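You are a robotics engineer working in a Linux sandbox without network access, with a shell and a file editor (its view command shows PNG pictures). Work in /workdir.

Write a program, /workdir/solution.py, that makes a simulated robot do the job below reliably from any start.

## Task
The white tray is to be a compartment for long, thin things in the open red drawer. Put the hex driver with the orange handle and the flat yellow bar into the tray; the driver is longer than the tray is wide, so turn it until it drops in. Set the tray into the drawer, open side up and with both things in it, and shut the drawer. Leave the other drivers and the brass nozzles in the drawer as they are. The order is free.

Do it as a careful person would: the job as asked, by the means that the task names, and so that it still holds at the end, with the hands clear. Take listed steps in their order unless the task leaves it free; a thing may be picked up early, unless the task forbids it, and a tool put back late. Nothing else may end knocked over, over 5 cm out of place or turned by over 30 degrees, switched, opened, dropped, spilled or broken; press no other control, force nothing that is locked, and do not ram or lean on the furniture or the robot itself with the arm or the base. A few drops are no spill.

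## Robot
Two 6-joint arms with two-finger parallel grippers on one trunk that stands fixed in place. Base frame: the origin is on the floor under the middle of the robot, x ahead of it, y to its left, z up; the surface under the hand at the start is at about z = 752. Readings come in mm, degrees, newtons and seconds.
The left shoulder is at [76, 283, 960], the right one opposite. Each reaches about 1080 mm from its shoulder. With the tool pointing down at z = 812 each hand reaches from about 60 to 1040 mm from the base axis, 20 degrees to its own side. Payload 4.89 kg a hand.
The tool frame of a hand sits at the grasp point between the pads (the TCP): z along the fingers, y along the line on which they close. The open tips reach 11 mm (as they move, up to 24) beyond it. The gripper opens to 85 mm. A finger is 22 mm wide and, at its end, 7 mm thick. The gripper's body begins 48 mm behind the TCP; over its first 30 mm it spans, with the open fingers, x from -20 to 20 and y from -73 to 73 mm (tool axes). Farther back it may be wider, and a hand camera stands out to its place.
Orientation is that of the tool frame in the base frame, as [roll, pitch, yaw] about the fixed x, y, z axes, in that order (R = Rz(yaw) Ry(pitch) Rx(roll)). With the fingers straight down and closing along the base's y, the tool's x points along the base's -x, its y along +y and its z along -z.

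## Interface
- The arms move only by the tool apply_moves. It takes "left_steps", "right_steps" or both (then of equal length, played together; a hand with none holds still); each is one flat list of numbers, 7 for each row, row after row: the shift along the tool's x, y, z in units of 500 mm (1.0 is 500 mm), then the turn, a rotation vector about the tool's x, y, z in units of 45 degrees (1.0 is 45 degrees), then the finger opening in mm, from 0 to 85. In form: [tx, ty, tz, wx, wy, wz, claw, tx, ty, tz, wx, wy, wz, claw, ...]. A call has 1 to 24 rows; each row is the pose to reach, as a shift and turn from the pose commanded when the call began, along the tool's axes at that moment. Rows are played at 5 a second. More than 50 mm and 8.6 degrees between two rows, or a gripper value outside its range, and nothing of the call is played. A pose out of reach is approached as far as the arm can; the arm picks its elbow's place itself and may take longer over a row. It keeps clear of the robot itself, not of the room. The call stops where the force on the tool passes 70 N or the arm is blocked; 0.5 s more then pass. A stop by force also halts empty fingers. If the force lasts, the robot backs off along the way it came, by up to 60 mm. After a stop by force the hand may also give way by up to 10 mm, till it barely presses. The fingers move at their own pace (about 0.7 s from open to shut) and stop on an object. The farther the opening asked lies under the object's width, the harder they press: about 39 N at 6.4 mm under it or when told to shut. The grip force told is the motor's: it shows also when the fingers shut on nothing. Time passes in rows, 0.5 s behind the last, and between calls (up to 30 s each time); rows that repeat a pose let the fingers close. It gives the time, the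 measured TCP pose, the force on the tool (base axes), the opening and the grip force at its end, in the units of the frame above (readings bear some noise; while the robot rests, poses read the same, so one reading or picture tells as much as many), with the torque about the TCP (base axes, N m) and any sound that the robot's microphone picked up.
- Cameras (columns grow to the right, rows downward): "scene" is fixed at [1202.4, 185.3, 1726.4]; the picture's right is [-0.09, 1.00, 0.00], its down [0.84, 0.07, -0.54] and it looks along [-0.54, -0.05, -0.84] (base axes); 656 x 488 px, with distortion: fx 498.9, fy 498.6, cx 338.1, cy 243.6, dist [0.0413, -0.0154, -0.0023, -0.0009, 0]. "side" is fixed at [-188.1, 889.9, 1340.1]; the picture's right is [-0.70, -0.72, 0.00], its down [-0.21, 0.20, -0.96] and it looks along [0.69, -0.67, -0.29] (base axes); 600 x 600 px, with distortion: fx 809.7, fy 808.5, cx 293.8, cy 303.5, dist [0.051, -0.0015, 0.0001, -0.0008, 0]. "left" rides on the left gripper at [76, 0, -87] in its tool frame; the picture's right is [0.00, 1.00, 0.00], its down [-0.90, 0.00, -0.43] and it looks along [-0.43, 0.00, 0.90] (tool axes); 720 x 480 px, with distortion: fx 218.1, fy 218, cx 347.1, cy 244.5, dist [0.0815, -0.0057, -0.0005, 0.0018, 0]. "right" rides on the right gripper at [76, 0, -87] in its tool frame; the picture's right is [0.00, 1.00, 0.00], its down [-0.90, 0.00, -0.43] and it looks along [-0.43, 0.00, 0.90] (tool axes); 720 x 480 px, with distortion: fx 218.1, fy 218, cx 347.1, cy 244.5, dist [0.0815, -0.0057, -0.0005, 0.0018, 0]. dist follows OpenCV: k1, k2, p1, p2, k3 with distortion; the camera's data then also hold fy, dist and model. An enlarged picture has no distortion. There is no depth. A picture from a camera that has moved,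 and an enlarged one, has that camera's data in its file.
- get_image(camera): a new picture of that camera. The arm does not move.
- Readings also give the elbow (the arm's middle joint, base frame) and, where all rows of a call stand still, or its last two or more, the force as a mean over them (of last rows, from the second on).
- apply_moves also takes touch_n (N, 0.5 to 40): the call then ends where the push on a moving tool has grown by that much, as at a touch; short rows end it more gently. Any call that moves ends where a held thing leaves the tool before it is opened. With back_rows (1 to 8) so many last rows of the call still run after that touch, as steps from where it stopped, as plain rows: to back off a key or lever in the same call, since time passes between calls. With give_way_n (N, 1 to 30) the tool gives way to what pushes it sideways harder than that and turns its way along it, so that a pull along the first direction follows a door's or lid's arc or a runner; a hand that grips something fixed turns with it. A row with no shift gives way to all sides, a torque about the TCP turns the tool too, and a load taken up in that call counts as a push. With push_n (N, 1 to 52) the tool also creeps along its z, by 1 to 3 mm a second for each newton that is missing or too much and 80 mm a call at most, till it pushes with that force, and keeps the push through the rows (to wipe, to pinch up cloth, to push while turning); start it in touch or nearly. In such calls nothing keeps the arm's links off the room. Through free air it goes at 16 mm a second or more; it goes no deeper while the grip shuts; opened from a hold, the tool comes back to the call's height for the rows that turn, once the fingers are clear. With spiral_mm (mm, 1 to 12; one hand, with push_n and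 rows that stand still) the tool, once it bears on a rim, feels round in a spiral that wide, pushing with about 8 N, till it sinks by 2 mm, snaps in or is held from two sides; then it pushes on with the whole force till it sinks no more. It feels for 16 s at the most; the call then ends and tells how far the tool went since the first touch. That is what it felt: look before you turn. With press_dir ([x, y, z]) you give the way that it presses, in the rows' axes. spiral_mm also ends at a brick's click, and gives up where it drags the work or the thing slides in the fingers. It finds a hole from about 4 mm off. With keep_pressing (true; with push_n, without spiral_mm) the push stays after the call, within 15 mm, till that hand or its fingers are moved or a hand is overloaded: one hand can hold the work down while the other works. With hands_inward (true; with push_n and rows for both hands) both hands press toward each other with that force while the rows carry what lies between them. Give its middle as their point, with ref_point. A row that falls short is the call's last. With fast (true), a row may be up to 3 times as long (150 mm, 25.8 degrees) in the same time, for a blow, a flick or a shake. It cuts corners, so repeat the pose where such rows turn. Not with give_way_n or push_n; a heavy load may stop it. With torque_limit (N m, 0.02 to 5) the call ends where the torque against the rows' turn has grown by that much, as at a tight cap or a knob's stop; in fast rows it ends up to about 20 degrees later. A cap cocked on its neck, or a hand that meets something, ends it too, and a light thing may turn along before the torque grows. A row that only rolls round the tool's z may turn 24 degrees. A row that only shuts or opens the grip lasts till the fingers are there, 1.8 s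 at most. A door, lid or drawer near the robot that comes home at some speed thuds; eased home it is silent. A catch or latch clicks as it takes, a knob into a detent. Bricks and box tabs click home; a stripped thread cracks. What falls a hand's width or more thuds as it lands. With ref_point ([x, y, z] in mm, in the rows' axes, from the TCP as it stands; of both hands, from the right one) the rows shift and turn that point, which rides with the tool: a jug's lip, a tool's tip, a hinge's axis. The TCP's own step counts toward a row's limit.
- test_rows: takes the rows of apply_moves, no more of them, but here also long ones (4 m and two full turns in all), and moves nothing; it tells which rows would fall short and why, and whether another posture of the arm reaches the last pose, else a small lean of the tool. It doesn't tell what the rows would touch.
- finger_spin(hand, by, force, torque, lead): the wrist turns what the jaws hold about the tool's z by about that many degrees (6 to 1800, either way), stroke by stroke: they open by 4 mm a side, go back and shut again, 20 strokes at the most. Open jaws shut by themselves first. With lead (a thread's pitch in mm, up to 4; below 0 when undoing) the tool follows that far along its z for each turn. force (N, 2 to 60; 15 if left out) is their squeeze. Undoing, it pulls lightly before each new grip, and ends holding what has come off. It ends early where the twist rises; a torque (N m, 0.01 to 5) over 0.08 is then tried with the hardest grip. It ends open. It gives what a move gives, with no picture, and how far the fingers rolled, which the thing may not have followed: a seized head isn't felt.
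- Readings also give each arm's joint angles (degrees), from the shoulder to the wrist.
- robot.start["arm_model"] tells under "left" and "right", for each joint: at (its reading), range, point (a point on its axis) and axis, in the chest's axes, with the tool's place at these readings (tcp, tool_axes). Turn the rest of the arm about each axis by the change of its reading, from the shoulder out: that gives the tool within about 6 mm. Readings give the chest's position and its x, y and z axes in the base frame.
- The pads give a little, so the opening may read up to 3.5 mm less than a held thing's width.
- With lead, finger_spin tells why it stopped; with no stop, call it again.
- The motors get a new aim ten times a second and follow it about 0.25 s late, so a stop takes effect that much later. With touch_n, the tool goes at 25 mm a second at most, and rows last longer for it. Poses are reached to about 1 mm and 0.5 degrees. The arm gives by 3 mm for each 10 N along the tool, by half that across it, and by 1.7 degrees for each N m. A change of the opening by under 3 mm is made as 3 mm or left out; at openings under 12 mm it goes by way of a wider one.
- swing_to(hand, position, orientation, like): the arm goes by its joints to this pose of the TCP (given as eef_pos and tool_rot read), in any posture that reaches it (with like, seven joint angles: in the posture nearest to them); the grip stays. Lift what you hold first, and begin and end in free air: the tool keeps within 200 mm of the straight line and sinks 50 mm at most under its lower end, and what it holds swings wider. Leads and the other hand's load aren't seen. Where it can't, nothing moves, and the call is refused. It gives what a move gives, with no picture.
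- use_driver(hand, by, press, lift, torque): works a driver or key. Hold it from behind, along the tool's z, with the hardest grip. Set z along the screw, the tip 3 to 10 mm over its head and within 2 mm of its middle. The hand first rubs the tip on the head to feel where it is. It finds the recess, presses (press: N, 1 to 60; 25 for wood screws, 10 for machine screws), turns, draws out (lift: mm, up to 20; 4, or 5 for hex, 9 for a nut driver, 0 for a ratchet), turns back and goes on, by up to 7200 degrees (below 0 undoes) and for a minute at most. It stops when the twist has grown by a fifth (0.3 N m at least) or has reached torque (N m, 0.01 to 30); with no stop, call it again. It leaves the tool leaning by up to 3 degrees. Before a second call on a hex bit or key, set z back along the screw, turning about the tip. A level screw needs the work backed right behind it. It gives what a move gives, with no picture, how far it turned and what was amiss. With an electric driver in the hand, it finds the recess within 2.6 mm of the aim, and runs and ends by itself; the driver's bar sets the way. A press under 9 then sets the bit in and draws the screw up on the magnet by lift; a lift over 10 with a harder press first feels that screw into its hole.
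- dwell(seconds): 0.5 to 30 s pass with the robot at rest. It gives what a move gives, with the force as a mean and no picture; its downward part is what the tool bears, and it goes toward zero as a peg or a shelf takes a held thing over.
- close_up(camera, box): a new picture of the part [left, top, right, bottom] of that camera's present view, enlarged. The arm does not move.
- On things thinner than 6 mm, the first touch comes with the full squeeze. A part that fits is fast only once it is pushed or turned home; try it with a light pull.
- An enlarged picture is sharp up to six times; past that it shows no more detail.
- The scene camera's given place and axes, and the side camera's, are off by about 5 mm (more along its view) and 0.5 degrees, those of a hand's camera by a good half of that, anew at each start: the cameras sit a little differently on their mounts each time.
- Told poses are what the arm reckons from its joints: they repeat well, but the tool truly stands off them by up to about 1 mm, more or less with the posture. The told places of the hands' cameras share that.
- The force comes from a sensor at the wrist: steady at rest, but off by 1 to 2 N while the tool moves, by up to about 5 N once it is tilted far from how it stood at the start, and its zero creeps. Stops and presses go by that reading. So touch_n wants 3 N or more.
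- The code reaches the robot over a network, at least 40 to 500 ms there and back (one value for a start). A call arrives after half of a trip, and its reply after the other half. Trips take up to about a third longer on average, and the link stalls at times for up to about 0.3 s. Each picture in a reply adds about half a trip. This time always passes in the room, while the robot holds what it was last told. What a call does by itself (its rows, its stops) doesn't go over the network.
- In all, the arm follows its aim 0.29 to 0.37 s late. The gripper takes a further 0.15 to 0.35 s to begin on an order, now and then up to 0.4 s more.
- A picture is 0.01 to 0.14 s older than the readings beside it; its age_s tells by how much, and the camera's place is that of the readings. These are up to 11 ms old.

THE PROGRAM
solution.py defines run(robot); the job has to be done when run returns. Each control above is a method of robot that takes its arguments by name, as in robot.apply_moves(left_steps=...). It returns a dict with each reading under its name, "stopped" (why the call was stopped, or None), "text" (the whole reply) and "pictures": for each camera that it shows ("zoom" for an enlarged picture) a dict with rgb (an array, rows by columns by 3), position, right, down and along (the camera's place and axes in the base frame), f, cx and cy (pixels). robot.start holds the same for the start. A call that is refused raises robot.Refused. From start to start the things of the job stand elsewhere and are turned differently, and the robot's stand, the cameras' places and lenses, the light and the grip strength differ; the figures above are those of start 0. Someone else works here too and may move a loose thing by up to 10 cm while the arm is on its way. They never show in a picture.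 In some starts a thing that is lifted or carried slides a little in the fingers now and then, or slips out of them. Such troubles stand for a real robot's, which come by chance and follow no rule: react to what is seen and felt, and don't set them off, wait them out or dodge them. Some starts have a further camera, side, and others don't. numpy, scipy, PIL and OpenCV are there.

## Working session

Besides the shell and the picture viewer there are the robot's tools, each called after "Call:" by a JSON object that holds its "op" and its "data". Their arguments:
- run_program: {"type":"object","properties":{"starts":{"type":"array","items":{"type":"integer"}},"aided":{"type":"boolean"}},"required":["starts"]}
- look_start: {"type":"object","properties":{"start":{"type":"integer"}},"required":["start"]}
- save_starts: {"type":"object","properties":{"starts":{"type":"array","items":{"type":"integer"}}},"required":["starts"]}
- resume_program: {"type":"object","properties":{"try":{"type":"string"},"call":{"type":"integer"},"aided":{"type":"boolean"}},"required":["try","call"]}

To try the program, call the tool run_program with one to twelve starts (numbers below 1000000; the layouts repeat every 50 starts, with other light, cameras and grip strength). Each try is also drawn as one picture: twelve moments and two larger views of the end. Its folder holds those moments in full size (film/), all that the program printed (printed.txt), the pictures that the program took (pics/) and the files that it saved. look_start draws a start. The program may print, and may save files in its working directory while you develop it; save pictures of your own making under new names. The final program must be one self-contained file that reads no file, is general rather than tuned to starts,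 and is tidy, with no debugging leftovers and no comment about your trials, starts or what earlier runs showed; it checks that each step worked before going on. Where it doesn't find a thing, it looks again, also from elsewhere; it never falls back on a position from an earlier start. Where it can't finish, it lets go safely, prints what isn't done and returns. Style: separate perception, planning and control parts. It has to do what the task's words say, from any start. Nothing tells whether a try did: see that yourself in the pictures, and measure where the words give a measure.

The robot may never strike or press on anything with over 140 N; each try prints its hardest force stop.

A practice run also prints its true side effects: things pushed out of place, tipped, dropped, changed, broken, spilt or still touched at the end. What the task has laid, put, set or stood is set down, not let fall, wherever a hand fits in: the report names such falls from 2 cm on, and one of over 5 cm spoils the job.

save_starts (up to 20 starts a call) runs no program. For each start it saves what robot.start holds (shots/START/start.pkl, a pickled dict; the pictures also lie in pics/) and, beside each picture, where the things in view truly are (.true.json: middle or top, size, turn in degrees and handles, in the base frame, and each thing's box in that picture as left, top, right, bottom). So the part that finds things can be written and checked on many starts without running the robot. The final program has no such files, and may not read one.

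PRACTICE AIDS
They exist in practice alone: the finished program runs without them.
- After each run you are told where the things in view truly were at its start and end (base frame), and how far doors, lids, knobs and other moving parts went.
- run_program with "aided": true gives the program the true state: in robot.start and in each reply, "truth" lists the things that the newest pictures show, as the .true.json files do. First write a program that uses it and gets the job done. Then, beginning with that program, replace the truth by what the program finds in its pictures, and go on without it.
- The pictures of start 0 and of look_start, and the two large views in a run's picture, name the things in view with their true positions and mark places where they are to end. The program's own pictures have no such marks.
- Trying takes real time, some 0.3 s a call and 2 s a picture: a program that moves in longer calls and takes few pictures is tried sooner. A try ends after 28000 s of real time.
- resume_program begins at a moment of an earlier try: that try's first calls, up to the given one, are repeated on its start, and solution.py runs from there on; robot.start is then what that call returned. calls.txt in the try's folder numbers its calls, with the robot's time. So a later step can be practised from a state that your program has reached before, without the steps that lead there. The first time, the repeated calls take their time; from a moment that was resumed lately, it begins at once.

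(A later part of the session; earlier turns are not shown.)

```bash
cd /workdir; cat src/20_plan.py
```

```text
# ======================================================================================
# Planning: reach and clearance
# ======================================================================================

FAR = 40.0           # clearances are told up to this
CARRY_HEIGHT = 36.0  # under a carried thing: it clears the tray's rim and the clutter
DRAG_HEIGHT = 3.0    # for a thing taken off its balance, which is drawn along the top
APPROACH = 60.0      # the last stretch to a grasp, along the fingers
PUSH_RUN_UP = 22.0   # before the fingers meet the drawer's front
PIN_RUN_UP = 10.0    # above a tool that is to be pinned
PIN_TRAVEL = 190.0   # the farthest that it is slid
TIP_GAP = 1.5        # between the finger tips and what the thing lies on
RETREATS = ((0, 0), (70, 0), (180, 0), (110, 30), (110, -30), (45, 90), (45, -90))   # and bearings from the shoulder's
LANES = {DRIVER: 17.0, BAR: 25.0}   # how far each tool is to lie from the tray's middle line

# The least clearance and joint reserve at a place.  A plan keeps some of both for how the thing may come
# to sit in the fingers; once it is held, a little of the obstacles' margins may be used up.
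LEAST_AS_PLANNED, LEAST_AS_HELD = (1.5, 5.0), (-1.5, 0.0)


def thing_points(kind):
    """Points along the outer edges of a thing and all over its foot, in its frame."""
    points = []
    for box in kind.parts:
        xs, ys = (np.linspace(low, high, int((high - low) / 16) + 2) for low, high in (box[0:2], box[2:4]))
        points += [(x, y, z) for x in xs for y in ys for z in box[4:6]
                   if x in box[0:2] or y in box[2:4] or z == 0]
    return np.unique(np.array(points), axis=0)


class Room:
    """The obstacles, each a box with a margin for how well its place is known."""

    def __init__(self, world, without=()):
        self.boxes = [(np.eye(4), box, 10.0) for box in TRUNK]
        if world.bench is not None:
            self.boxes += [(world.bench, BENCH_SLAB, 0.0)]
            self.boxes += [(world.bench, box, 0.0) for box in BENCH_BODY]
            self.boxes += [(world.bench, box, 6.0) for box in PRINTER]
            self.boxes += [(world.drawer, box, 0.0) for box in (DRAWER_FRONT, *DRAWER_BOX)]
        self.boxes += [(pose, box, 3.0) for pose, box in world.clutter + world.contents]
        self.boxes += [(pose, box, 1.0) for kind, pose in world.things.items() if kind not in without
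                       for box in kind.parts]

    def clearance(self, points, radii=0.0, floor=-np.inf):
        """The least gap for each set of spheres; what ends at or under `floor` is left out."""
        points = np.asarray(points, np.float32)
        radii = np.asarray(radii, np.float32)
        least = np.full(len(points), FAR)
        if not len(points):
            return least
        low, high = points.min(1) - radii.max() - FAR, points.max(1) + radii.max() + FAR
        for pose, box, margin in self.boxes:
            ends = transform(pose, corners(box))
            if ends[:, 2].max() <= floor + 0.5:
                continue
            near = np.flatnonzero(np.all((low < ends.max(0)) & (high > ends.min(0)), 1))
            if len(near):
                middle, half = ends.mean(0).astype(np.float32), np.float32(np.diff(box)[::2] / 2)
                beyond = np.abs((points[near] - middle) @ np.float32(pose[:3, :3])) - half
                gap = np.linalg.norm(np.maximum(beyond, 0), axis=-1) + np.minimum(beyond.max(-1), 0)
                least[near] = np.minimum(least[near], (gap - radii).min(1) - margin)
        return least

    def check(self, arm, poses, opening, floor=-np.inf, carried=None):
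        """Clearance and joint reserve for tool poses; out of reach, the clearance is -FAR.
        The fingers may come down to `floor`.  `carried` holds points in the tool's frame."""
        spare, _, links = arm.solve(poses)
        clear = np.full(len(poses), -FAR)
        ok = np.flatnonzero(spare > 0)
        centres, radii = hand_spheres(np.broadcast_to(opening, len(poses))[ok].astype(float))
        centres = transform(poses[ok], centres)
        above = (centres[..., 2] - radii)[:, radii > 8].min(1) - floor
        gaps = [self.clearance(centres, radii, floor), self.clearance(links[ok], Arm.RADII),
                np.where(above > 0, FAR, above)]
        if carried is not None:
            gaps.append(self.clearance(transform(poses[ok], carried), floor=floor))
        clear[ok] = np.min(gaps, 0)
        return clear, spare


def strain(clear, spare):
    """The cost of being close to obstacles and to the ends of the arm's range."""
    return 1.5 * np.maximum(12 - clear, 0) + 0.6 * np.maximum(15 - spare, 0)


# ======================================================================================
# Planning: paths
# ======================================================================================

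def line(a, b, winding=0):
    """Closely spaced poses on the straight way; the turn about the vertical comes apart
    from the rest, so that what is held level at both ends stays level."""
    spin = wrap(yaw_of(b) - yaw_of(a)) + 360 * winding
    rest = Rotation.from_matrix((turn("z", -spin) @ b)[:3, :3] @ a[:3, :3].T).as_rotvec()
    count = int(max(distance(a, b) / 8, (abs(spin) + np.degrees(np.linalg.norm(rest))) / 2.5)) + 2
    share = np.linspace(0, 1, count)[:, None]
    poses = turn("z", spin * share[:, 0])
    poses[:, :3, :3] = poses[:, :3, :3] @ Rotation.from_rotvec(rest * share).as_matrix() @ a[:3, :3]
    poses[:, :3, 3] = a[:3, 3] + (b - a)[:3, 3] * share
    return poses


def straight_way(room, arm, a, b, opening, wanted, floor=-np.inf, carried=None):
    """The straight way, turning whichever way the wrist allows, if it keeps the wanted
    clearance; near its ends, what those have will do.  Else None."""
    short = wrap(yaw_of(b) - yaw_of(a))
    for winding in (0, -np.sign(short)):
        poses = line(a, b, winding)
        spare, roll, _ = arm.solve(poses)
        if spare.min() > min(0, spare[0] - 1) and spare[-1] > 0 and np.abs(np.diff(roll)).max() < 90:
            reached = poses[spare > 0]
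            clear = room.check(arm, reached, opening, floor, carried)[0]
            near_ends = [clear[end] - 1 + 0.08 * np.maximum(distance(reached, poses[end]) - 40, 0) for end in (0, -1)]
            if np.all(clear >= np.minimum(wanted, np.minimum(*near_ends))):
                return poses
    return None


def plan_path(room, arm, start, goal, opening, carried=None):
    """Poses from start to goal, by as few and short detours as will do; None if none does."""
    nodes = [start, goal]
    for end in (start, goal):
        back = np.degrees(np.arctan2(*(arm.base - end[:3, 3])[1::-1]))
        attitudes = [end] if carried is not None else [end, levelled(end, end[2, 3]) @ TOOL_DOWN]
        for pose, up, (away, bearing) in itertools.product(attitudes, (0, 50, 160), RETREATS):
            nodes.append(frame(*transform(turn("z", back + bearing), [(away, 0, up)])[0]) @ pose)
    nodes += [frame(*goal[:2, 3], start[2, 3]) @ frame(*-goal[:3, 3]) @ goal,
              frame(*start[:2, 3], goal[2, 3]) @ frame(*-start[:3, 3]) @ start]
    for end, ahead, z in itertools.product((start, goal), (430, 600), (1020, 1170)):
        nodes.append(frame(*(arm.base[:2] + [ahead, 0] - end[:2, 3]), z - end[2, 3]) @ end)
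    nodes = np.array(nodes)
    usable = room.check(arm, nodes, opening, carried=carried)[0] > 10
    usable[:2] = True
    nodes = nodes[usable]
    length = distance(nodes[:, None], nodes[None]) + 1.5 * angle_between(nodes[:, None], nodes[None]) + 40
    queue, done = [(length[0, 1], 0.0, 0, 0)], {}
    while queue and 1 not in done:
        _, cost, node, parent = heapq.heappop(queue)
        if node in done:
            continue
        way = nodes[:1] if node == 0 else straight_way(room, arm, nodes[parent], nodes[node], opening, 10.0,
                                                       carried=carried)
        if way is not None:
            done[node] = way if node == 0 else np.concatenate([done[parent], way[1:]])
            for other in set(range(len(nodes))) - set(done):
                total = cost + length[node, other]
                heapq.heappush(queue, (total + length[other, 1], total, other, node))
    return done.get(1)


def parking_pose(world, arm):
    """Out to the side, and swung farther back if the bench runs along that side."""
    swing = 0.0 if world.bench is None else max(arm.side * yaw_of(world.bench), 0.0)
    return frame(*arm.base[:2], 1150, arm.side * swing) @ frame(265, 315 * arm.side) @ TOOL_DOWN


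def plan_look(room, arm, camera_in_tool, target, reach, now, opening, avoid=()):
    """A tool pose that brings the target into the free part of the hand camera's picture,
    from about `reach` away and as steeply as may be, and not as in the poses to avoid."""
    yaw, lean, away = grid(np.arange(-150, 151, 15), np.arange(-10, 41, 10), (reach, 0.8 * reach))
    poses = frame(yaw=yaw) @ TOOL_DOWN @ turn("y", -lean)
    cameras = poses @ camera_in_tool
    sight = cameras[:, :3, :3] @ [0.0, -np.sin(np.radians(19)), np.cos(np.radians(19))]
    poses[:, :3, 3] = target - away[:, None] * sight - cameras[:, :3, 3]
    clear, spare = room.check(arm, poses, opening)
    cost = np.degrees(np.arccos(-sight[:, 2])) + 0.1 * np.abs(yaw) + 0.04 * angle_between(poses, now)
    cost += 50 * (1 - away / reach) + strain(clear - 20, spare)
    for other in avoid:
        cost += np.maximum(90 - angle_between(poses, other), 0)
    cost[clear < 15] = np.inf
    return poses[np.argmin(cost)] if np.isfinite(cost.min()) else None


# ======================================================================================
# Planning: grasps and places
# ======================================================================================

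@dataclass
class Grasp:
    hand: str
    kind: Kind
    tool: np.ndarray   # the tool in the thing's frame, as the fingers come down
    held: np.ndarray   # the same once they have shut, which squares the thing up
    floor: float       # what lies under the tips, over the thing's foot
    opening: float
    balanced: bool     # the thing hangs level from this grasp
    cost: float

    @property
    def pins(self):
        """The fingers stay shut, and only press on the thing's top."""
        return self.opening == 0

    def pick_pose(self, world):
        return world.things[self.kind] @ self.tool

    def hover_pose(self, world):
        return self.pick_pose(world) @ frame(z=-APPROACH)

    def lifted_pose(self, world):
        return frame(z=self.lift_height()) @ self.pick_pose(world)

    def lift_height(self):
        return CARRY_HEIGHT if self.balanced else 0.0 if self.pins else DRAG_HEIGHT


def release_opening(kind):
    return max(kind.thickness + 8, 14.0)


def riders(world, kind):
    """The thing and what moves with it."""
    return (kind, *world.load()) if kind is TRAY else (kind,)


def grasp_table(kind, plain):
    """Ways to take a thing, in its frame.  The fingers may lean along it, stand askew to
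    it and cant a little sideways; `plain` keeps to the nearly upright, square ones."""
    leans = (0, -12, 12) if plain else (0, -12, 12, -24, 24, -35, 35, -45, 45, -55, 55)
    skews, cants = ((0,), (0,)) if plain else ((0, -12, 12, -24, 24), (0, -10, 10))
    site, flip, lean, skew, cant, slack = grid(range(len(kind.sites)), (0, 180), leans, skews, cants, (9.0, 4.5))
    x, y, floor, direction = np.array(kind.sites, float)[site.astype(int)].T
    slope, height = np.radians(np.abs(lean)), kind.extent[5] - floor
    footprint = 2 * FINGER_HALF_WIDTH / np.cos(slope) + height * np.tan(slope)
    opening = kind.thickness / np.cos(np.radians(skew)) + footprint * np.tan(np.radians(np.abs(skew))) + 2 * slack
    opening = np.maximum(opening + height * np.tan(np.radians(np.abs(cant))), 13.0)
    attitude = TOOL_DOWN @ turn("y", lean) @ turn("x", cant)
    low_corner = FINGER_HALF_WIDTH * np.abs(attitude[:, 2, 0]) + (opening / 2 + FINGER_TIP) * np.abs(attitude[:, 2, 1])
    tips = frame(9 * attitude[:, 0, 2], 0, floor + TIP_GAP + low_corner)
    tool, held = (frame(x, y, 0, direction + flip + angle) @ tips @ attitude @ frame(z=-tip_reach(kind.thickness))
                  for angle in (skew, 0))
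    offset = np.abs(np.where(direction == 0, x - kind.balance, 30 + np.abs(y)))
    balanced = (offset < 16) & (cant == 0)
    if kind is TRAY:
        balanced &= np.abs(lean) < 25
    cost = (0.5 * np.abs(lean) + 1.2 * np.abs(skew) + 2.5 * np.abs(cant) + 0.5 * offset + 1.5 * (9 - slack))
    keep = balanced if plain else slice(None)
    return tool[keep], held[keep], floor[keep], opening[keep], balanced[keep], cost[keep]


def pin_table(kind):
    """Ways to press an edge of the shut finger tips on a tool's top, laid out like grasps."""
    along = np.linspace(kind.outline[:, 0].min() + 6, kind.outline[:, 0].max() - 6, 7)
    x, heading, lean = grid(along, np.arange(0, 360, 15), np.outer((20, 32, 44, 56, 66), (-1, 1)).ravel())
    tool = (frame(x, 0, kind.extent[5], heading) @ TOOL_DOWN @ turn("y", lean)
            @ frame(FINGER_HALF_WIDTH * np.sign(lean), 0, -tip_reach(0)))
    nothing = np.zeros(len(x))
    return tool, tool, nothing, nothing, nothing > 0, 0.3 * np.abs(lean) + 0.2 * np.abs(x - kind.balance)


def find_grasps(world, arms, kind, plain=False, pin=False):
    """The grasps that an arm can reach and come down to, cheapest first."""
    pose = world.things[kind]
    tool, held, floor, opening, balanced, cost = pin_table(kind) if pin else grasp_table(kind, plain)
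    if not pin and pose[2, 3] > world.ground_under(pose)[2] + TRAY_FLOOR + 1:   # keep off what props it up
        tool, held = frame(z=2.5) @ tool, frame(z=2.5) @ held
    room, others = Room(world), Room(world, without=riders(world, kind))
    beside = Room(world, without=(kind,))
    squared = pose @ tool @ inverse(held)
    for miss in world.misses:
        cost = cost + 40 * (distance(pose @ tool, miss) + angle_between(pose @ tool, miss) < 14)
    points = thing_points(kind)
    squeeze = min(0.0, others.clearance(transform(pose, points)[None], floor=pose[2, 3])[0] - 2)
    grasps = []
    for hand, arm in arms.items():
        lifted = frame(z=np.where(balanced, CARRY_HEIGHT, PIN_RUN_UP if pin else DRAG_HEIGHT)) @ pose @ tool
        stages = [(beside, pose @ tool, opening), (beside, lifted, opening),
                  (room, pose @ tool @ frame(z=-APPROACH), opening),
                  (beside, pose @ tool @ frame(z=-APPROACH / 3), opening)]
        ok = np.flatnonzero(np.min([arm.solve(poses)[0] for _, poses, _ in stages], 0) > 0)
        if not pin:   # nor may anything else come between the fingers as they shut
            stages += [(beside, pose @ tool, opening + share * (kind.thickness - opening)) for share in (0.4, 0.8)]
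        clear, spare = np.full(len(ok), FAR), np.full(len(ok), np.inf)
        for obstacles, poses, gaps in stages:
            stage = obstacles.check(arm, poses[ok], gaps[ok], pose[2, 3] + floor[0])
< truncated lines 277-323 >
    room = np.full(len(places), FAR)
    obstacles = [transform(pose, [(a, b, 0) for a in np.linspace(*box[0:2], 9) for b in box[2:4]])
                 for pose, box in world.contents]
    obstacles += [transform(pose, thing_points(kind)) for kind, pose in world.things.items()
                  if kind in world.loose_tools() and not world.on_bench(kind)]
    for points in obstacles:
        beyond = np.abs(transform(inverse(places), points)[..., :2]) - TRAY.extent[1:4:2]
        room = np.minimum(room, (np.linalg.norm(np.maximum(beyond, 0), axis=-1)).min(1))
    ends = transform(frame(x, y, 0, yaw), corners(TRAY.extent))
    room = np.min([room, ends[..., 0].min(1) - DRAWER_INSIDE[0], inside - ends[..., 0].max(1),
                   DRAWER_INSIDE[3] - np.abs(ends[..., 1]).max(1)], 0)
    best = [i for i in np.argsort(-room)[:40] if room[i] > 4]
    return (np.concatenate([places[best], places[best] @ turn("z", 180)]), np.tile(2 * (FAR - room[best]), 2))


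def best_place(world, arm, kind, held, goals, now, least=LEAST_AS_PLANNED):
    """The cheapest of the goals (poses and costs) for a thing that is held at `now`."""
    places, cost = goals
    if not len(places):
        return None, np.inf
    turning = np.abs(arm.solve(places @ held)[1] - arm.solve(now[None])[1])
    cost = cost + rate_places(world, arm, kind, held, places, least) + 0.04 * turning
    return (places[np.argmin(cost)], cost.min()) if np.isfinite(cost.min()) else (None, np.inf)


def distinct(grasps, count):
    """The cheapest grasps of each hand, skipping those that hold a thing the same way."""
    chosen = {hand: {} for hand in HANDS}
    for grasp in grasps:
        if len(chosen[grasp.hand]) < count:
            key = (*np.round(grasp.held[:3, :3], 1).ravel(), *np.round(grasp.held[:2, 3] / 40))
            chosen[grasp.hand].setdefault(key, grasp)
    return sorted((grasp for of_hand in chosen.values() for grasp in of_hand.values()), key=lambda grasp: grasp.cost)


def plan_transfer(world, arms, grasps, goals, with_way=False):
    """The cheapest balanced grasp from which one of the goals can be reached, or None.
    `with_way` also makes sure that there is a way to it."""
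    best, least = None, np.inf
    for grasp in distinct([grasp for grasp in grasps if grasp.balanced], 14):
        if grasp.cost >= least:
            break
        arm = arms[grasp.hand]
        place, cost = best_place(world, arm, grasp.kind, grasp.held, goals, grasp.pick_pose(world))
        if grasp.cost + cost < least and (not with_way or can_carry(world, arm, grasp, place)):
            best, least = grasp, grasp.cost + cost
    return best


def free_spots(world, kind):
    """Poses on the bench with room around them, and their costs, the nearest first."""
    now = world.things[kind]
    x, y, spin = grid(np.arange(40, 380, 20), np.arange(-380, 481, 25), (0, -25, 25, -50, 50, -90, 90))
    places = world.bench @ frame(x, y, BENCH_TOP)
    places[:, :3, :3] = turn("z", yaw_of(now) + spin)[:, :3, :3]
    points = transform(places, thing_points(kind)[::2])
    room = Room(world, without=riders(world, kind)).clearance(points, floor=BENCH_TOP)
    room = np.minimum(room, transform(inverse(world.bench), points)[..., 0].min(1) + 10)
    cost = 0.15 * distance(places, now) + 0.2 * np.abs(spin) + 1.5 * np.maximum(32 - room, 0)
    order = [i for i in np.argsort(cost) if room[i] > 15]
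    return places[order], cost[order]


def moved(world, kind, place):
    """The world after the thing, with all that rides on it, has been set at the place."""
    shift = place @ inverse(world.things[kind])
    return world.with_things({rider: shift @ world.things[rider] for rider in riders(world, kind)})


def plan_carry(world, arm, grasp, held, now, place):
    """The way of the tool from `now`, with the thing in hand, to above its place."""
    room = Room(world, without=riders(world, grasp.kind))
    carried = transform(inverse(held), thing_points(grasp.kind))
    above = frame(z=grasp.lift_height()) @ place @ held
    if grasp.balanced:
        return plan_path(room, arm, now, above, grasp.kind.thickness, carried)
    return straight_way(room, arm, now, above, min(grasp.opening, grasp.kind.thickness), 5.0, place[2, 3], carried)


def can_carry(world, arm, grasp, place):
    return plan_carry(world, arm, grasp, grasp.held, grasp.lifted_pose(world), place) is not None


def plan_relay(world, arms, grasps, serves, quick):
    """A move that brings the thing to a free spot on the bench, where `serves` holds.
    `quick` weeds out spots at little cost.  None if there is no such move."""
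    kind = grasps[0].kind
    places, costs = free_spots(world, kind)
    keep = quick(places)
    if grasps[0].pins:
        keep &= (angle_between(places, world.things[kind]) < 1) & (distance(places, world.things[kind]) < PIN_TRAVEL)
    places, costs = places[keep], costs[keep]
    grasps = distinct(grasps, 12)
    reach = [arms[grasp.hand].solve(frame(z=grasp.lift_height()) @ places @ grasp.held)[0] > 0 for grasp in grasps]
    pairs = sorted((costs[i] + grasp.cost + (0 if grasp.balanced else 15), i, g)
                   for g, grasp in enumerate(grasps) for i in np.flatnonzero(reach[g])[:150])
    verdicts = {}
    for _, i, g in pairs[:600]:
        grasp, arm = grasps[g], arms[grasps[g].hand]
        if not verdicts.get(i, True) or np.isinf(rate_places(world, arm, kind, grasp.held, places[i:i + 1])[0]):
            continue
        if not can_carry(world, arm, grasp, places[i]):
            continue
        verdicts[i] = serves(moved(world, kind, places[i]))
        if verdicts[i]:
            remoteness = 3 * (distance(places, places[i]) + angle_between(places, places[i]))
            nearest = np.argsort(remoteness)[:40]
            return Move(grasp, "bench", (places[nearest], remoteness[nearest]))
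    return None


# ======================================================================================
# Planning: what to move next
# ======================================================================================

@dataclass
class Move:
    """Take a thing by this grasp and bring it into the tray or the drawer, or to a spot."""
    grasp: Grasp
    goal: str
    spots: tuple = None   # poses and their costs, the best first, if only these will do

    def goals(self, world, chosen=None, blocked=()):
        """The poses that will do, and their costs.  These favour the one chosen before,
        unless the thing would not go down there."""
        places, cost = self.spots or (lanes_in_tray(world, self.grasp.kind) if self.goal == "tray"
                                      else spots_in_drawer(world))
        if chosen is not None:
            cost = cost + np.minimum(2 * distance(places, chosen) + angle_between(places, chosen), 25)
        for place in blocked[1:]:
            cost = cost + 5 * np.maximum(12 - distance(places, place), 0)
        return places, cost


def first(plans):
    """The first of the plans that has come to something, or None."""
    return next(filter(None, plans), None)


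def reached_upright(arm, places, reserve=8.0):
    """Whether the arm gets its fingers straight down over the middle of each pose."""
    poses = frame(z=30 + CARRY_HEIGHT) @ places @ TOOL_DOWN
    return np.maximum(arm.solve(poses)[0], arm.solve(poses @ turn("z", 90))[0]) > reserve


def plain_grasps(kind, hands):
    tool, held, floor, opening, _, cost = grasp_table(kind, plain=True)
    return [Grasp(hand, kind, tool[i], held[i], floor[i], opening[i], True, cost[i])
            for hand in hands for i in np.argsort(cost)]


def lifters(world, arms, kind):
    """The hands that can lift a thing from where it lies by a plain grasp."""
    return {grasp.hand for grasp in find_grasps(world, arms, kind, plain=True) if grasp.balanced}


def tray_serves(world, arms, drawer_spots, tool_grasps):
    """Whether the tray can be filled where it stands, and be lifted into the drawer then."""
    for kind, grasps in tool_grasps.items():
        lanes = lanes_in_tray(world, kind)
        if plan_transfer(world, arms, grasps, lanes) is None:
            hands = {grasp.hand for grasp in grasps} or HANDS
            if plan_transfer(world, arms, plain_grasps(kind, hands), lanes) is None:
                return False
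    return plan_transfer(world, arms, find_grasps(world, arms, TRAY, plain=True), drawer_spots) is not None


def plan_tray_relay(world, arms, tool_grasps, serves):
    grasps = find_grasps(world, arms, TRAY)
    if not grasps:
        return None
    needed = [{grasp.hand for grasp in of_tool} or HANDS for of_tool in tool_grasps.values()] + [HANDS]
    for reserve in (8.0, -12.9):
        def quick(places):
            reached = {hand: reached_upright(arms[hand], places, reserve) for hand in HANDS}
            return np.all([np.any([reached[hand] for hand in hands], 0) for hands in needed], 0)
        relay = plan_relay(world, arms, grasps, serves, quick)
        if relay:
            return relay
    return None


def plan_fetch(world, arms, kind, grasps, hands=HANDS):
    """Bring a thing to where one of these hands can lift it: in the fingers if they get a
    fair hold of it, else, if it is a tool, under their tips."""
    def quick(places):
        return np.any([reached_upright(arms[hand], places) for hand in hands], 0)

    def serves(after):
        return not lifters(after, arms, kind).isdisjoint(hands)

    def holds():
        fair = [grasp for grasp in grasps if grasp.cost < 90]
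        yield fair
        yield kind in TOOLS and find_grasps(world, arms, kind, pin=True)
        yield grasps[len(fair):]

    return first(plan_relay(world, arms, some, serves, quick) for some in holds() if some)


def plan_tidying(world, arms):
    """Bring a tool that has strayed in the tray back to its lane, to make room for the other
    tool or for the fingers.  One that lies too near a wall to be taken is slid away from it."""
    strays = {kind: local for kind, local in world.load().items()
              if abs(abs(local[1, 3]) - LANES[kind]) > 5 or abs(wrap(yaw_of(local), 180)) > 6}
    for kind in strays:
        places, cost = lanes_in_tray(world, kind)
        easy = [grasp for grasp in find_grasps(world, arms, kind) if grasp.cost < 60]
        grasp = plan_transfer(world, arms, easy, (places[cost < 10], cost[cost < 10]), with_way=True)
        if grasp:
            return Move(grasp, "tray")
    for kind, local in strays.items():
        middle = transform(local, kind.outline).mean(0)[1]
        if abs(middle) > LANES[kind] + 5:
            place = world.things[TRAY] @ frame(y=np.copysign(LANES[kind] - 4, middle) - middle) @ local
            for grasp in find_grasps(world, arms, kind, pin=True)[:20]:
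                if can_carry(world, arms[grasp.hand], grasp, place):
                    return Move(grasp, "tray", (place[None], np.zeros(1)))
    return None


def still_open(world, arms, relay):
    """Whether a relay that was planned with the tray left out can be made all the same."""
    grasp, arm, place = relay.grasp, arms[relay.grasp.hand], relay.spots[0][0]
    return (distance(world.things[TRAY], place) > 170 and still_fits(world, arm, grasp)
            and can_carry(world, arm, grasp, place))


def plan_move(world, arms):
    """The next thing to move: tools out of tight spots, the tray within reach, the tools
    into it, by way of a handier spot if need be, and then the tray into the drawer.
    None if nothing can be moved."""
    tool_grasps = {kind: find_grasps(world, arms, kind) for kind in world.loose_tools()}
    drawer_spots = None if world.tray_stowed() else spots_in_drawer(world)

    def serves(after):
        return tray_serves(after, arms, drawer_spots, tool_grasps)

    def serves_elsewhere(after):
        return distance(after.things[TRAY], world.things[TRAY]) > 80 and serves(after)

    def moves():
        for kind, grasps in tool_grasps.items():
            if not any(grasp.balanced for grasp in grasps):
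                yield plan_fetch(world, arms, kind, grasps)
        if world.on_bench(TRAY) and not serves(world):
            yield plan_tidying(world, arms)
            yield plan_tray_relay(world, arms, tool_grasps, serves)
            if not lifters(world, arms, TRAY):
                yield plan_fetch(world, arms, TRAY, find_grasps(world, arms, TRAY))
        if not tool_grasps:
            grasp = plan_transfer(world, arms, find_grasps(world, arms, TRAY), drawer_spots, with_way=True)
            yield grasp and Move(grasp, "drawer")
        for kind, grasps in tool_grasps.items():
            grasp = plan_transfer(world, arms, grasps, lanes_in_tray(world, kind), with_way=True)
            yield grasp and Move(grasp, "tray")
        yield plan_tidying(world, arms)
        for kind, grasps in tool_grasps.items():
            lanes = lanes_in_tray(world, kind)
            hands = [hand for hand in HANDS if hand not in lifters(world, arms, kind)
                     and plan_transfer(world, arms, plain_grasps(kind, [hand]), lanes)]
            yield hands and plan_fetch(world, arms, kind, grasps, hands)
        hemmed_in = [kind for kind in tool_grasps if not lifters(world, arms, kind)]
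        if world.on_bench(TRAY):
            bare = world.with_things(dict.fromkeys(riders(world, TRAY)))
            for kind in hemmed_in:
                relay = plan_fetch(bare, arms, kind, find_grasps(bare, arms, kind))
                yield relay and plan_tray_relay(world, arms, {}, lambda after: still_open(after, arms, relay))
            if not hemmed_in:
                yield plan_tray_relay(world, arms, tool_grasps, serves_elsewhere)

    return first(moves())


def plan_push(world, arms):
    """The hand to shut the drawer with, and its pose in the drawer's frame as the shut
    fingers touch the front.  None if neither hand gets all the way."""
    y, lean, yaw = grid(np.arange(-150, 151, 30), (22, 30, 14), (0, -20, 20))
    pushes = frame(0, y, DRAWER_FRONT[5] - 32, yaw) @ TOOL_DOWN @ turn("y", -lean) @ frame(z=-tip_reach(0))
    tips = corners((-FINGER_HALF_WIDTH, FINGER_HALF_WIDTH, -FINGER_TIP, FINGER_TIP, tip_reach(0), tip_reach(0)))
    pushes[:, 0, 3] -= transform(pushes, tips)[..., 0].max(1)
    costs = []
    for arm in arms.values():
        cost = 0.05 * np.abs(y) + 0.3 * np.abs(lean - 22) + 0.2 * np.abs(yaw)
        for travel in np.linspace(0, world.drawer_gap(), 4):
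            drawer = world.drawer @ frame(travel)
            room = Room(replace(world, drawer=drawer, things={}, contents=[]))
            clear, spare = room.check(arm, drawer @ frame(-PUSH_RUN_UP) @ pushes, 0.0)
            touching = room.check(arm, drawer @ frame(-4) @ pushes, 0.0)
            cost = cost + np.where(np.minimum(clear, touching[0]) > 2, strain(clear, spare), np.inf)
        costs.append(cost)
    hand, index = np.unravel_index(np.argmin(costs), np.shape(costs))
    return (list(arms)[hand], pushes[index]) if np.isfinite(np.min(costs)) else None
```

```bash
cd /workdir; sed -n 272,328p src/20_plan.py; cat src/30_control.py
```

```text
        if not pin:   # nor may anything else come between the fingers as they shut
            stages += [(beside, pose @ tool, opening + share * (kind.thickness - opening)) for share in (0.4, 0.8)]
        clear, spare = np.full(len(ok), FAR), np.full(len(ok), np.inf)
        for obstacles, poses, gaps in stages:
            stage = obstacles.check(arm, poses[ok], gaps[ok], pose[2, 3] + floor[0])
            clear, spare = np.minimum(clear, stage[0]), np.minimum(spare, stage[1])
            ok, clear, spare = (values[clear > 0] for values in (ok, clear, spare))
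        free = others.clearance(transform(squared[ok], points), floor=pose[2, 3]) > squeeze
        rises = others.clearance(transform(frame(z=CARRY_HEIGHT) @ squared[ok], points)) > 0
        grasps += [Grasp(hand, kind, tool[i], held[i], floor[i], opening[i], bool(balanced[i] and up), cost[i] + extra)
                   for i, extra, up in zip(ok[free], strain(clear, spare)[free], rises[free])]
    return sorted(grasps, key=lambda grasp: grasp.cost)


def still_fits(world, arm, grasp):
    """Whether a grasp holds good after the things have been seen anew."""
    poses = np.array([grasp.pick_pose(world), grasp.lifted_pose(world),
                      grasp.pick_pose(world) @ frame(z=-APPROACH / 3), grasp.hover_pose(world)])
    floor = world.things[grasp.kind][2, 3] + grasp.floor
    return Room(world, without=(grasp.kind,)).check(arm, poses, grasp.opening, floor)[0].min() > -1.0


def rate_places(world, arm, kind, held, places, least=LEAST_AS_PLANNED):
    """The cost of setting the held thing down at each pose and drawing the hand back."""
    room = Room(world, without=riders(world, kind))
    floor = places[:, 2, 3].min() + (TRAY_FLOOR if kind is TRAY else 0.0)
    tools = places @ held
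    cost = np.zeros(len(places))
    for poses in (tools, frame(z=CARRY_HEIGHT) @ tools, tools @ frame(z=-APPROACH)):
        ok = np.flatnonzero(np.isfinite(cost))
        clear, spare = room.check(arm, poses[ok], release_opening(kind), floor)
        cost[ok] = np.where((clear > least[0]) & (spare > least[1]), np.maximum(cost[ok], strain(clear, spare)), np.inf)
    return cost


def lanes_in_tray(world, kind):
    """Poses along the tray's length, and their costs: beside the other tool's lane, and
    leaving a strip along each long wall for the finger that will lift the tray."""
    lane = LANES[kind]
    y, x, yaw = grid([side * (lane + more) for side in (-1, 1) for more in (0, 3, -4, 6, -10, 11)],
                     (0,) if kind is DRIVER else (0, -14, 14), (0, 180))
    places = levelled(world.things[TRAY], world.things[TRAY][2, 3]) @ frame(x, y, TRAY_FLOOR, yaw)
    others = Room(world, without=(kind, TRAY))
    free = others.clearance(transform(places, thing_points(kind)), floor=places[0, 2, 3]) > 3
    return places[free], (2.0 * np.abs(np.abs(y) - lane) + 0.3 * np.abs(x))[free]


def spots_in_drawer(world):
    """Tray poses on the drawer's floor with the most room around them, and their costs."""
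    inside = (inverse(world.drawer) @ world.bench)[0, 3]
    x, y, yaw = grid(np.arange(DRAWER_INSIDE[0] + 62, inside - 62, 5), np.arange(-185, 186, 8), np.arange(-90, 90, 6))
    places = world.drawer @ frame(x, y, DRAWER_FLOOR, yaw)
    room = np.full(len(places), FAR)
    obstacles = [transform(pose, [(a, b, 0) for a in np.linspace(*box[0:2], 9) for b in box[2:4]])
                 for pose, box in world.contents]
    obstacles += [transform(pose, thing_points(kind)) for kind, pose in world.things.items()
                  if kind in world.loose_tools() and not world.on_bench(kind)]
# ======================================================================================
# Control
# ======================================================================================

class Body:
    """The robot's moves and senses, with its latest readings."""
    MOST_ROWS = 24

    def __init__(self, robot):
        self.robot = robot
        self.reading = robot.start
        self.opening = {hand: WIDE_OPEN for hand in HANDS}   # as last asked for
        self.moved = False

    def pose(self, hand):
        pose = frame(*self.reading[f"{hand}_eef_pos"])
        pose[:3, :3] = Rotation.from_euler("xyz", self.reading[f"{hand}_tool_rot"], degrees=True).as_matrix()
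        return pose

    def gap(self, hand):
        return self.reading[f"{hand}_finger_gap"]

    def play(self, hand, poses, **options):
        """One call, with a row for each pose.  Returns why it stopped, or None."""
        steps = inverse(self.pose(hand)) @ np.asarray(poses)
        turns = Rotation.from_matrix(steps[:, :3, :3]).as_rotvec(degrees=True)
        rows = np.column_stack([steps[:, :3, 3] / 500, turns / 45, np.full(len(steps), self.opening[hand])])
        self.reading = self.robot.apply_moves(**{f"{hand}_steps": rows.ravel().tolist()}, **options)
        self.moved = True
        return self.reading["stopped"]

    def follow(self, hand, path, stride=45.0, **options):
        """Go along a path, by `stride` a row at most, easing in and out."""
        effort = np.maximum(distance(path[1:], path[:-1]) / stride,
                            angle_between(path[1:], path[:-1]) / min(6.5, stride / 4))
        done = np.concatenate([[0], np.cumsum(effort)])
        for leg in np.array_split(np.arange(1, len(path)), int(done[-1] / (self.MOST_ROWS - 3)) + 1):
            first, last = done[leg[0] - 1], done[leg[-1]]
            weights = np.ones(min(int(np.ceil(last - first)) + 1, self.MOST_ROWS))
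            weights[[0, -1]] = 0.5
            marks = np.interp(first + (last - first) * np.cumsum(weights) / weights.sum(), done, range(len(path)))
            stopped = self.play(hand, [self.between(path, mark) for mark in marks], **options)
            if stopped:
                return stopped
        return None

    @staticmethod
    def between(path, mark):
        index = min(int(mark), len(path) - 2)
        step, part = inverse(path[index]) @ path[index + 1], frame()
        part[:3, 3] = step[:3, 3] * (mark - index)
        part[:3, :3] = Rotation.from_rotvec(Rotation.from_matrix(step[:3, :3]).as_rotvec() * (mark - index)).as_matrix()
        return path[index] @ part

    def go(self, hand, goal, stride=30.0, **options):
        return self.follow(hand, line(self.pose(hand), goal), stride, **options)

    def set_fingers(self, hand, opening):
        """Open or shut the fingers where the hand is; gives the gap they come to."""
        self.opening[hand] = float(np.clip(opening, 0, WIDE_OPEN))
        self.play(hand, [self.pose(hand)] * 2)
        return self.gap(hand)
```

```bash
cd /workdir; cat src/40_job.py
```

```text
class Eyes:
    """Takes pictures; the hands' cameras are corrected by what they see of the fingers."""

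    def __init__(self, body, arms):
        self.body, self.arms = body, arms
        self.cameras = {name: Camera(picture) for name, picture in body.robot.start["pictures"].items()}
        self.mounts = {hand: inverse(body.pose(hand)) @ self.cameras[hand].pose for hand in HANDS}
        self.shifts = {hand: np.zeros(3) for hand in HANDS}

    def view(self, name):
        return self.prepare(name, self.body.robot.get_image(camera=name)["pictures"][name], whole=True)

    def all_views(self):
        """A view from every camera; till the robot has moved, those of the start will do."""
        if self.body.moved:
            return [self.view(name) for name in self.cameras]
        return [self.prepare(name, picture, whole=True) for name, picture in self.body.robot.start["pictures"].items()]

    def close_up(self, hand, points):
        camera = self.cameras[hand]
        camera.pose = self.body.pose(hand) @ self.mounts[hand]
        reply = self.body.robot.close_up(camera=hand, box=camera.box_around(points))
        return self.prepare(hand, reply["pictures"]["zoom"], whole=False)

    def prepare(self, name, picture, whole):
        view = View(picture)
        if name in HANDS:
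            tool, gap = self.body.pose(name), self.body.gap(name)
            shift = camera_shift(view, tool, gap) if whole and gap > WIDE_OPEN - 5 else None
            self.shifts[name] = self.shifts[name] if shift is None else shift
            view.pose[:3, 3] += tool[:3, :3] @ self.shifts[name]
        for hand, arm in self.arms.items():
            tool = self.body.pose(hand)
            centres, radii = hand_spheres(np.array(self.body.gap(hand)))
            view.spheres += (*zip(transform(tool, centres), radii), *zip(arm.solve(tool[None])[2][0], Arm.RADII))
        return view


# ======================================================================================
# The job
# ======================================================================================

class Job:
    MOST_SETBACKS = 16
    MOST_MOVES = 32
    OVERVIEWS = ((165, 250), (165, -130))                         # on the bench
    FURTHER_VIEWS = ((330, 60), (110, 480), (110, -400), (60, 60))

    def __init__(self, robot):
        self.body = Body(robot)
        self.arms = {hand: Arm(robot.start, hand) for hand in HANDS}
        self.eyes = Eyes(self.body, self.arms)
        self.world = World()
        self.last_seen = {}   # Kind -> where a thing was before it was lost from view
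        self.looks = []       # poses from which the hands have looked in vain
        self.surveyed = self.shut = False

    def run(self):
        setbacks = 0
        for _ in range(self.MOST_MOVES):
            try:
                self.step()
            except Setback as setback:
                print(f"Setback: {setback}.")
                setbacks += 1
                if setbacks > self.MOST_SETBACKS:
                    raise Stuck("too many steps have failed") from setback
            if self.shut:
                return
        raise Stuck("too many moves were needed")

    def step(self):
        if not self.surveyed:
            self.survey()
        for kind in (TRAY, *TOOLS):
            if kind not in self.world.things:
                self.locate(kind)
        if self.world.tray_stowed() and not self.world.loose_tools():
            self.shut_drawer()
            return
        move = plan_move(self.world, self.arms)
        if move is None:
            self.looks += [self.body.pose(hand) for hand in HANDS]
            self.survey_bench()
            raise Setback("no way was found to take the next thing")
        handled = riders(self.world, move.grasp.kind)
        self.approach(move.grasp)
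        if move.grasp.pins:
            self.draw_out(move)
        else:
            self.transfer(move)
        self.inspect(move.grasp.hand, (TRAY, *TOOLS) if move.goal == "drawer" else
                     (TRAY, *handled) if move.goal == "tray" else handled)

    def unfinished(self):
        """What is not known to be done."""
        world = self.world
        left = [f"the {kind.name} is not in the tray" for kind in world.loose_tools()]
        left += [] if TRAY in world.things and world.tray_stowed() else ["the tray is not in the drawer"]
        return left + ([] if self.shut else ["the drawer is not shut"])

    # ---- Moving through free air ----

    def travel(self, hand, goal, opening):
        body = self.body
        path = plan_path(Room(self.world), self.arms[hand], body.pose(hand), goal, max(opening, body.gap(hand)))
        if path is None:
            raise Setback(f"the {hand} hand has no free way")
        body.opening[hand] = opening
        self.arrive(hand, path, 45.0)

    def arrive(self, hand, path, stride):
        stopped = self.body.follow(hand, path, stride)
        if stopped or distance(self.body.pose(hand), path[-1]) > 6 + 0.015 * distance(path[0], path[-1]):
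            raise Setback(f"the {hand} hand did not get through ({stopped or 'out of reach'})")

    def park(self, hand):
        goal = parking_pose(self.world, self.arms[hand])
        if distance(self.body.pose(hand), goal) > 30:
            self.travel(hand, goal, WIDE_OPEN)

    def make_way(self, hand):
        self.park(HANDS[1 - HANDS.index(hand)])

    # ---- Looking ----

    def look_at(self, target, reach):
        """Bring a hand's camera over a point, the nearer hand if it can; gives that hand."""
        def farness(hand):
            return np.linalg.norm(self.arms[hand].base - target) + 0.3 * distance(self.body.pose(hand), frame(*target))

        for hand in sorted(HANDS, key=farness):
            goal = plan_look(Room(self.world), self.arms[hand], self.eyes.mounts[hand], target, reach,
                             self.body.pose(hand), WIDE_OPEN, self.looks)
            if goal is not None:
                self.make_way(hand)
                self.travel(hand, goal, WIDE_OPEN)
                return hand
        return None

    def survey(self):
        """Find the drawer and the bench, roughly at first, and then all that lies about."""
        for x in (None, 380, 480):
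            if x is not None:
                for hand, arm in self.arms.items():
                    self.travel(hand, frame(x, 200 * arm.side, 1200) @ TOOL_DOWN, WIDE_OPEN)
            views = self.eyes.all_views()
            if self.place_furniture(views):
                break
        else:
            raise Stuck("the open drawer was not found")
        self.survey_drawer(views)
        self.survey_bench()
        self.surveyed = True

    def place_furniture(self, views):
        drawer = find_drawer(views)
        bench = None if drawer is None else find_bench(views, drawer)
        if bench is not None:
            self.world.drawer, self.world.bench = drawer, bench
        return bench is not None

    def survey_drawer(self, views):
        world = self.world
        hand = self.look_at(transform(world.drawer, [(0.5 * world.drawer_gap(), 0, DRAWER_FLOOR + 60)])[0], 440)
        view = hand and self.eyes.view(hand)
        if not view or find_drawer([view]) is None or not self.place_furniture([view, *views]):
            self.looks += [self.body.pose(hand)] if hand else []
            raise Setback("the drawer does not show from above")
        world.contents = find_contents(view, world)

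    def survey_bench(self):
        world, views, grains = self.world, [], {}
        self.forget(list(world.things))
        for x, y in self.OVERVIEWS:
            hand = self.look_at(transform(world.bench, [(x, y, BENCH_TOP)])[0], 400)
            if hand is None:
                continue
            views.append(self.eyes.view(hand))
            for kind in (TRAY, *TOOLS):
                seen = search(views[-1], world, kind)
                grain = seen and np.linalg.norm(seen.pose[:3, 3] - views[-1].position) / seen.share
                if seen and grain < grains.get(kind, np.inf):
                    world.things[kind], grains[kind] = seen.pose, grain
                    self.refresh(self.close_up(hand, [kind]), [kind], known_way=False)
        for kind in (TRAY, *TOOLS):
            if kind not in world.things:
                self.locate(kind)
        world.clutter = find_clutter(views, world)

    def locate(self, kind):
        """Search for a thing: where it last was, where any camera glimpses it, and then everywhere."""
        world = self.world
        former = [self.last_seen[kind]] if kind in self.last_seen else []
        glimpses = (search(self.eyes.view(name), world, kind) for name in self.eyes.cameras)
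        sweep = [*transform(world.bench, [(x, y, BENCH_TOP) for x, y in self.OVERVIEWS + self.FURTHER_VIEWS]),
                 *transform(world.drawer, [(world.drawer_gap() / 2, y, DRAWER_FLOOR) for y in (120, -120)])]
        for target in itertools.chain(former, (seen.pose[:3, 3] for seen in glimpses if seen), sweep, sweep):
            hand = self.look_at(target, 270)
            seen = hand and search(self.eyes.view(hand), world, kind)
            if seen and np.linalg.norm(seen.pose[:3, 3] - target) > 90:
                hand = self.look_at(seen.pose[:3, 3], 270) or hand
                seen = search(self.eyes.view(hand), world, kind) or seen
            if seen:
                world.things[kind] = seen.pose
                self.refresh(self.close_up(hand, [kind]), [kind], known_way=False)
                self.looks.clear()
                return
            self.looks += [self.body.pose(hand)] if hand else []
        raise Stuck(f"the {kind.name} was not found")

    def close_up(self, hand, kinds):
        return self.eyes.close_up(hand, np.concatenate([
            transform(self.world.things[kind], corners(grown(kind.extent, 18))) for kind in kinds]))

    def forget(self, kinds):
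        for kind in set(kinds) & set(self.world.things):
            self.last_seen[kind] = self.world.ground_under(self.world.things.pop(kind))

    def refresh(self, view, kinds, known_way=True):
        """Bring the things up to date with a view; gives those that were not where expected."""
        missed = []
        for kind in kinds:
            seen = settle(view, self.world, kind, self.world.things[kind], known_way)
            if seen and seen.share > 0.3:
                self.world.shift(kind, seen.pose)
            else:
                missed.append(kind)
        return missed

    def inspect(self, hand, kinds, view=None):
        """Look closely at things.  Those that have gone are searched for, from here and
        from higher up, or else forgotten."""
        missed = self.refresh(view or self.close_up(hand, kinds), kinds)
        for rise in (0, 130):
            if missed and (not rise or self.rise(hand, rise)):
                view = self.eyes.view(hand)
                for kind in list(missed):
                    seen = search(view, self.world, kind)
                    if seen:
                        self.world.shift(kind, seen.pose)
                        missed.remove(kind)
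        if missed:
            self.forget(missed)
            raise Setback(f"the {' and the '.join(kind.name for kind in missed)} cannot be seen where expected")

    def rise(self, hand, height):
        """Go straight up, if there is room."""
        now = self.body.pose(hand)
        path = straight_way(Room(self.world, without=TOOLS), self.arms[hand], now, frame(z=height) @ now,
                            self.body.gap(hand), 10.0)
        return path is not None and not self.body.follow(hand, path, 30.0)

    # ---- Handling ----

    def holds(self, hand, kind):
        return self.body.opening[hand] == 0 and 0.5 * kind.thickness < self.body.gap(hand) < kind.thickness + 4

    def approach(self, grasp):
        """Bring the hand above a thing, until a look from there finds it in line with the fingers."""
        hand, kind = grasp.hand, grasp.kind
        handled = riders(self.world, kind)
        self.make_way(hand)
        for _ in range(4):
            try:
                self.travel(hand, grasp.hover_pose(self.world), grasp.opening)
            except Setback:
                self.world.misses.append(grasp.pick_pose(self.world))
                raise
            self.inspect(hand, handled)
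            if riders(self.world, kind) != handled or not still_fits(self.world, self.arms[hand], grasp):
                raise Setback(f"the {kind.name} cannot be taken as planned")
            if distance(self.body.pose(hand), grasp.hover_pose(self.world)) < 15:
                return
        raise Setback(f"the {kind.name} does not stay put")

    def transfer(self, move):
        """Take a thing and deliver it.  If that fails, it has to be looked for anew."""
        handled = riders(self.world, move.grasp.kind)
        try:
            self.take(move.grasp)
            self.deliver(move)
        except Setback:
            self.set_aside(move.grasp)
            self.forget(handled)
            raise

    def take(self, grasp):
        """Come down on a thing, shut the fingers on it and lift it."""
        body, hand, kind = self.body, grasp.hand, grasp.kind
        pick = grasp.pick_pose(self.world)
        body.go(hand, pick @ frame(z=-0.65 * APPROACH))
        body.go(hand, pick, touch_n=6)
        if distance(body.pose(hand), pick) > 4:
            self.world.misses.append(pick)
            raise Setback(f"the fingers met something above the {kind.name}")
        body.set_fingers(hand, 0)
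        if not self.holds(hand, kind):
            self.world.misses.append(pick)
            raise Setback(f"the fingers missed the {kind.name}")
        self.arrive(hand, line(body.pose(hand), frame(z=grasp.lift_height()) @ body.pose(hand)), 12.0)

    def check_hold(self, grasp, held, also=()):
        """Make sure of the grip and measure it.  Gives the tool in the thing's frame, and the view."""
        hand, kind = grasp.hand, grasp.kind
        if not self.holds(hand, kind):
            raise Setback(f"the {kind.name} has slipped out of the fingers")
        tool = self.body.pose(hand)
        self.world = moved(self.world, kind, tool @ inverse(held))
        if not grasp.balanced:
            return held, None
        view = self.close_up(hand, [kind, *also])
        pose = see_in_hand(view, kind, self.world.things[kind])
        if pose is not None:
            self.world = moved(self.world, kind, pose)
        return inverse(self.world.things[kind]) @ tool, view

    def deliver(self, move):
        """Carry the held thing to its goal and set it down there."""
        grasp, body = move.grasp, self.body
        hand, kind, arm = grasp.hand, grasp.kind, self.arms[grasp.hand]
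        held, _ = self.check_hold(grasp, grasp.held)
        place, blocked = None, []
        for _ in range(8):
            checked = place is not None
            goals = move.goals(self.world, place, blocked)
            place, _ = best_place(self.world, arm, kind, held, goals, body.pose(hand), LEAST_AS_HELD)
            path = None if place is None else plan_carry(self.world, arm, grasp, held, body.pose(hand), place)
            if path is None:
                raise Setback(f"the {kind.name} cannot be brought to its place")
            self.arrive(hand, path, 30.0)
            if checked and distance(path[0], path[-1]) < 8 and angle_between(path[0], path[-1]) < 4:
                if self.lower(hand, kind, place @ held, slack=min(7 + 4 * len(blocked), 15)):
                    self.world = moved(self.world, kind, place)
                    self.release(hand, release_opening(kind))
                    return
                blocked.append(place)
            held, view = self.check_hold(grasp, held, [TRAY] * (move.goal == "tray"))
            if move.goal == "tray":
                self.inspect(hand, [TRAY], view)
        raise Setback(f"the {kind.name} does not go down into its place")

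    def lower(self, hand, kind, goal, slack):
        """Set the held thing down by touch.  If it comes to rest too high, lift it again."""
        above = self.body.pose(hand)
        self.body.go(hand, frame(z=-10) @ goal, touch_n=4)
        if not self.holds(hand, kind):
            raise Setback(f"the {kind.name} has slipped out of the fingers")
        if self.body.pose(hand)[2, 3] < goal[2, 3] + slack:
            return True
        self.body.go(hand, above, 12.0)
        return False

    def draw_out(self, move):
        """Pin a tool under the shut finger tips and slide it to its spot."""
        grasp, body = move.grasp, self.body
        hand, contact = grasp.hand, grasp.pick_pose(self.world)
        place = move.spots[0][0]
        body.go(hand, frame(z=PIN_RUN_UP) @ contact, touch_n=6)
        body.go(hand, frame(z=-5) @ contact, 2.0, touch_n=3)
        if distance(body.pose(hand), contact) < 3.5:
            pressing = frame(z=-1.5) @ body.pose(hand)
            body.follow(hand, line(pressing, frame(*(place - self.world.things[grasp.kind])[:3, 3]) @ pressing), 10.0)
            self.world.things[grasp.kind] = place
        else:
            self.world.misses.append(contact)
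        body.go(hand, frame(z=PIN_RUN_UP) @ body.pose(hand), 12.0)
        body.go(hand, body.pose(hand) @ frame(z=-APPROACH), 15.0)

    def release(self, hand, opening):
        self.body.set_fingers(hand, opening)
        self.body.go(hand, self.body.pose(hand) @ frame(z=-APPROACH), 15.0)

    def set_aside(self, grasp):
        """After a failed step: put what is still held on a free spot, and get the fingers clear."""
        if self.holds(grasp.hand, grasp.kind):
            places, costs = free_spots(self.world, grasp.kind)
            try:
                return self.deliver(Move(grasp, "bench", (places[:300], costs[:300])))
            except Setback as setback:
                print(f"Setback: {setback}.")
        self.world = moved(self.world, grasp.kind, self.body.pose(grasp.hand) @ inverse(grasp.held))
        self.let_go(grasp.hand, grasp.opening)

    def let_go(self, hand, opening):
        """Set down whatever the hand holds right where it is, and draw the fingers back."""
        if self.body.opening[hand] == 0 and self.body.gap(hand) > 1:
            self.body.go(hand, frame(z=-220) @ self.body.pose(hand), touch_n=4)
        self.release(hand, max(opening, self.body.gap(hand)))

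    def shut_drawer(self):
        plan = plan_push(self.world, self.arms)
        if plan is None:
            raise Stuck("neither hand can push the drawer home")
        hand, push = plan
        self.make_way(hand)
        start = self.world.drawer @ frame(-PUSH_RUN_UP) @ push
        self.travel(hand, frame(z=70) @ start, 0.0)
        self.arrive(hand, line(self.body.pose(hand), start), 20.0)
        for _ in range(3):
            if self.push_drawer(hand, push) and self.world.drawer_gap() < 8:
                self.shut = True
                return
        raise Stuck(f"the drawer stopped {self.world.drawer_gap():.0f} mm short of home")

    def push_drawer(self, hand, push):
        """Meet the drawer's front softly, slide it in and ease it home.  Tells whether it came to a stop."""
        body, world = self.body, self.world
        gap = world.drawer_gap()
        for travel, stride, force in ((8, 2.0, 12), (gap - 22, 5.0, 12), (gap + 14, 1.0, 10)):
            stopped = body.go(hand, world.drawer @ frame(max(travel, 8)) @ push, stride, touch_n=force)
            if stopped:
                break
        travelled = (inverse(world.drawer) @ body.pose(hand))[0, 3] - push[0, 3]
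        world.drawer = world.drawer @ frame(max(travelled, 0))
        body.go(hand, world.drawer @ frame(-2 * PUSH_RUN_UP) @ push, 15.0)
        return stopped is not None


def run(robot):
    job = Job(robot)
    try:
        job.run()
    except (Stuck, robot.Refused) as trouble:
        for hand in HANDS:
            if job.body.opening[hand] == 0:
                job.let_go(hand, job.body.gap(hand) + 10)
        print(f"Gave up: {trouble}. Not done: {'; '.join(job.unfinished())}.")
    else:
        print("Done: both things lie in the tray, the tray is in the drawer, and the drawer is shut.")
    for hand in HANDS:
        try:
            job.park(hand)
        except (Setback, robot.Refused) as trouble:
            print(f"Not parked: {trouble}.")
```

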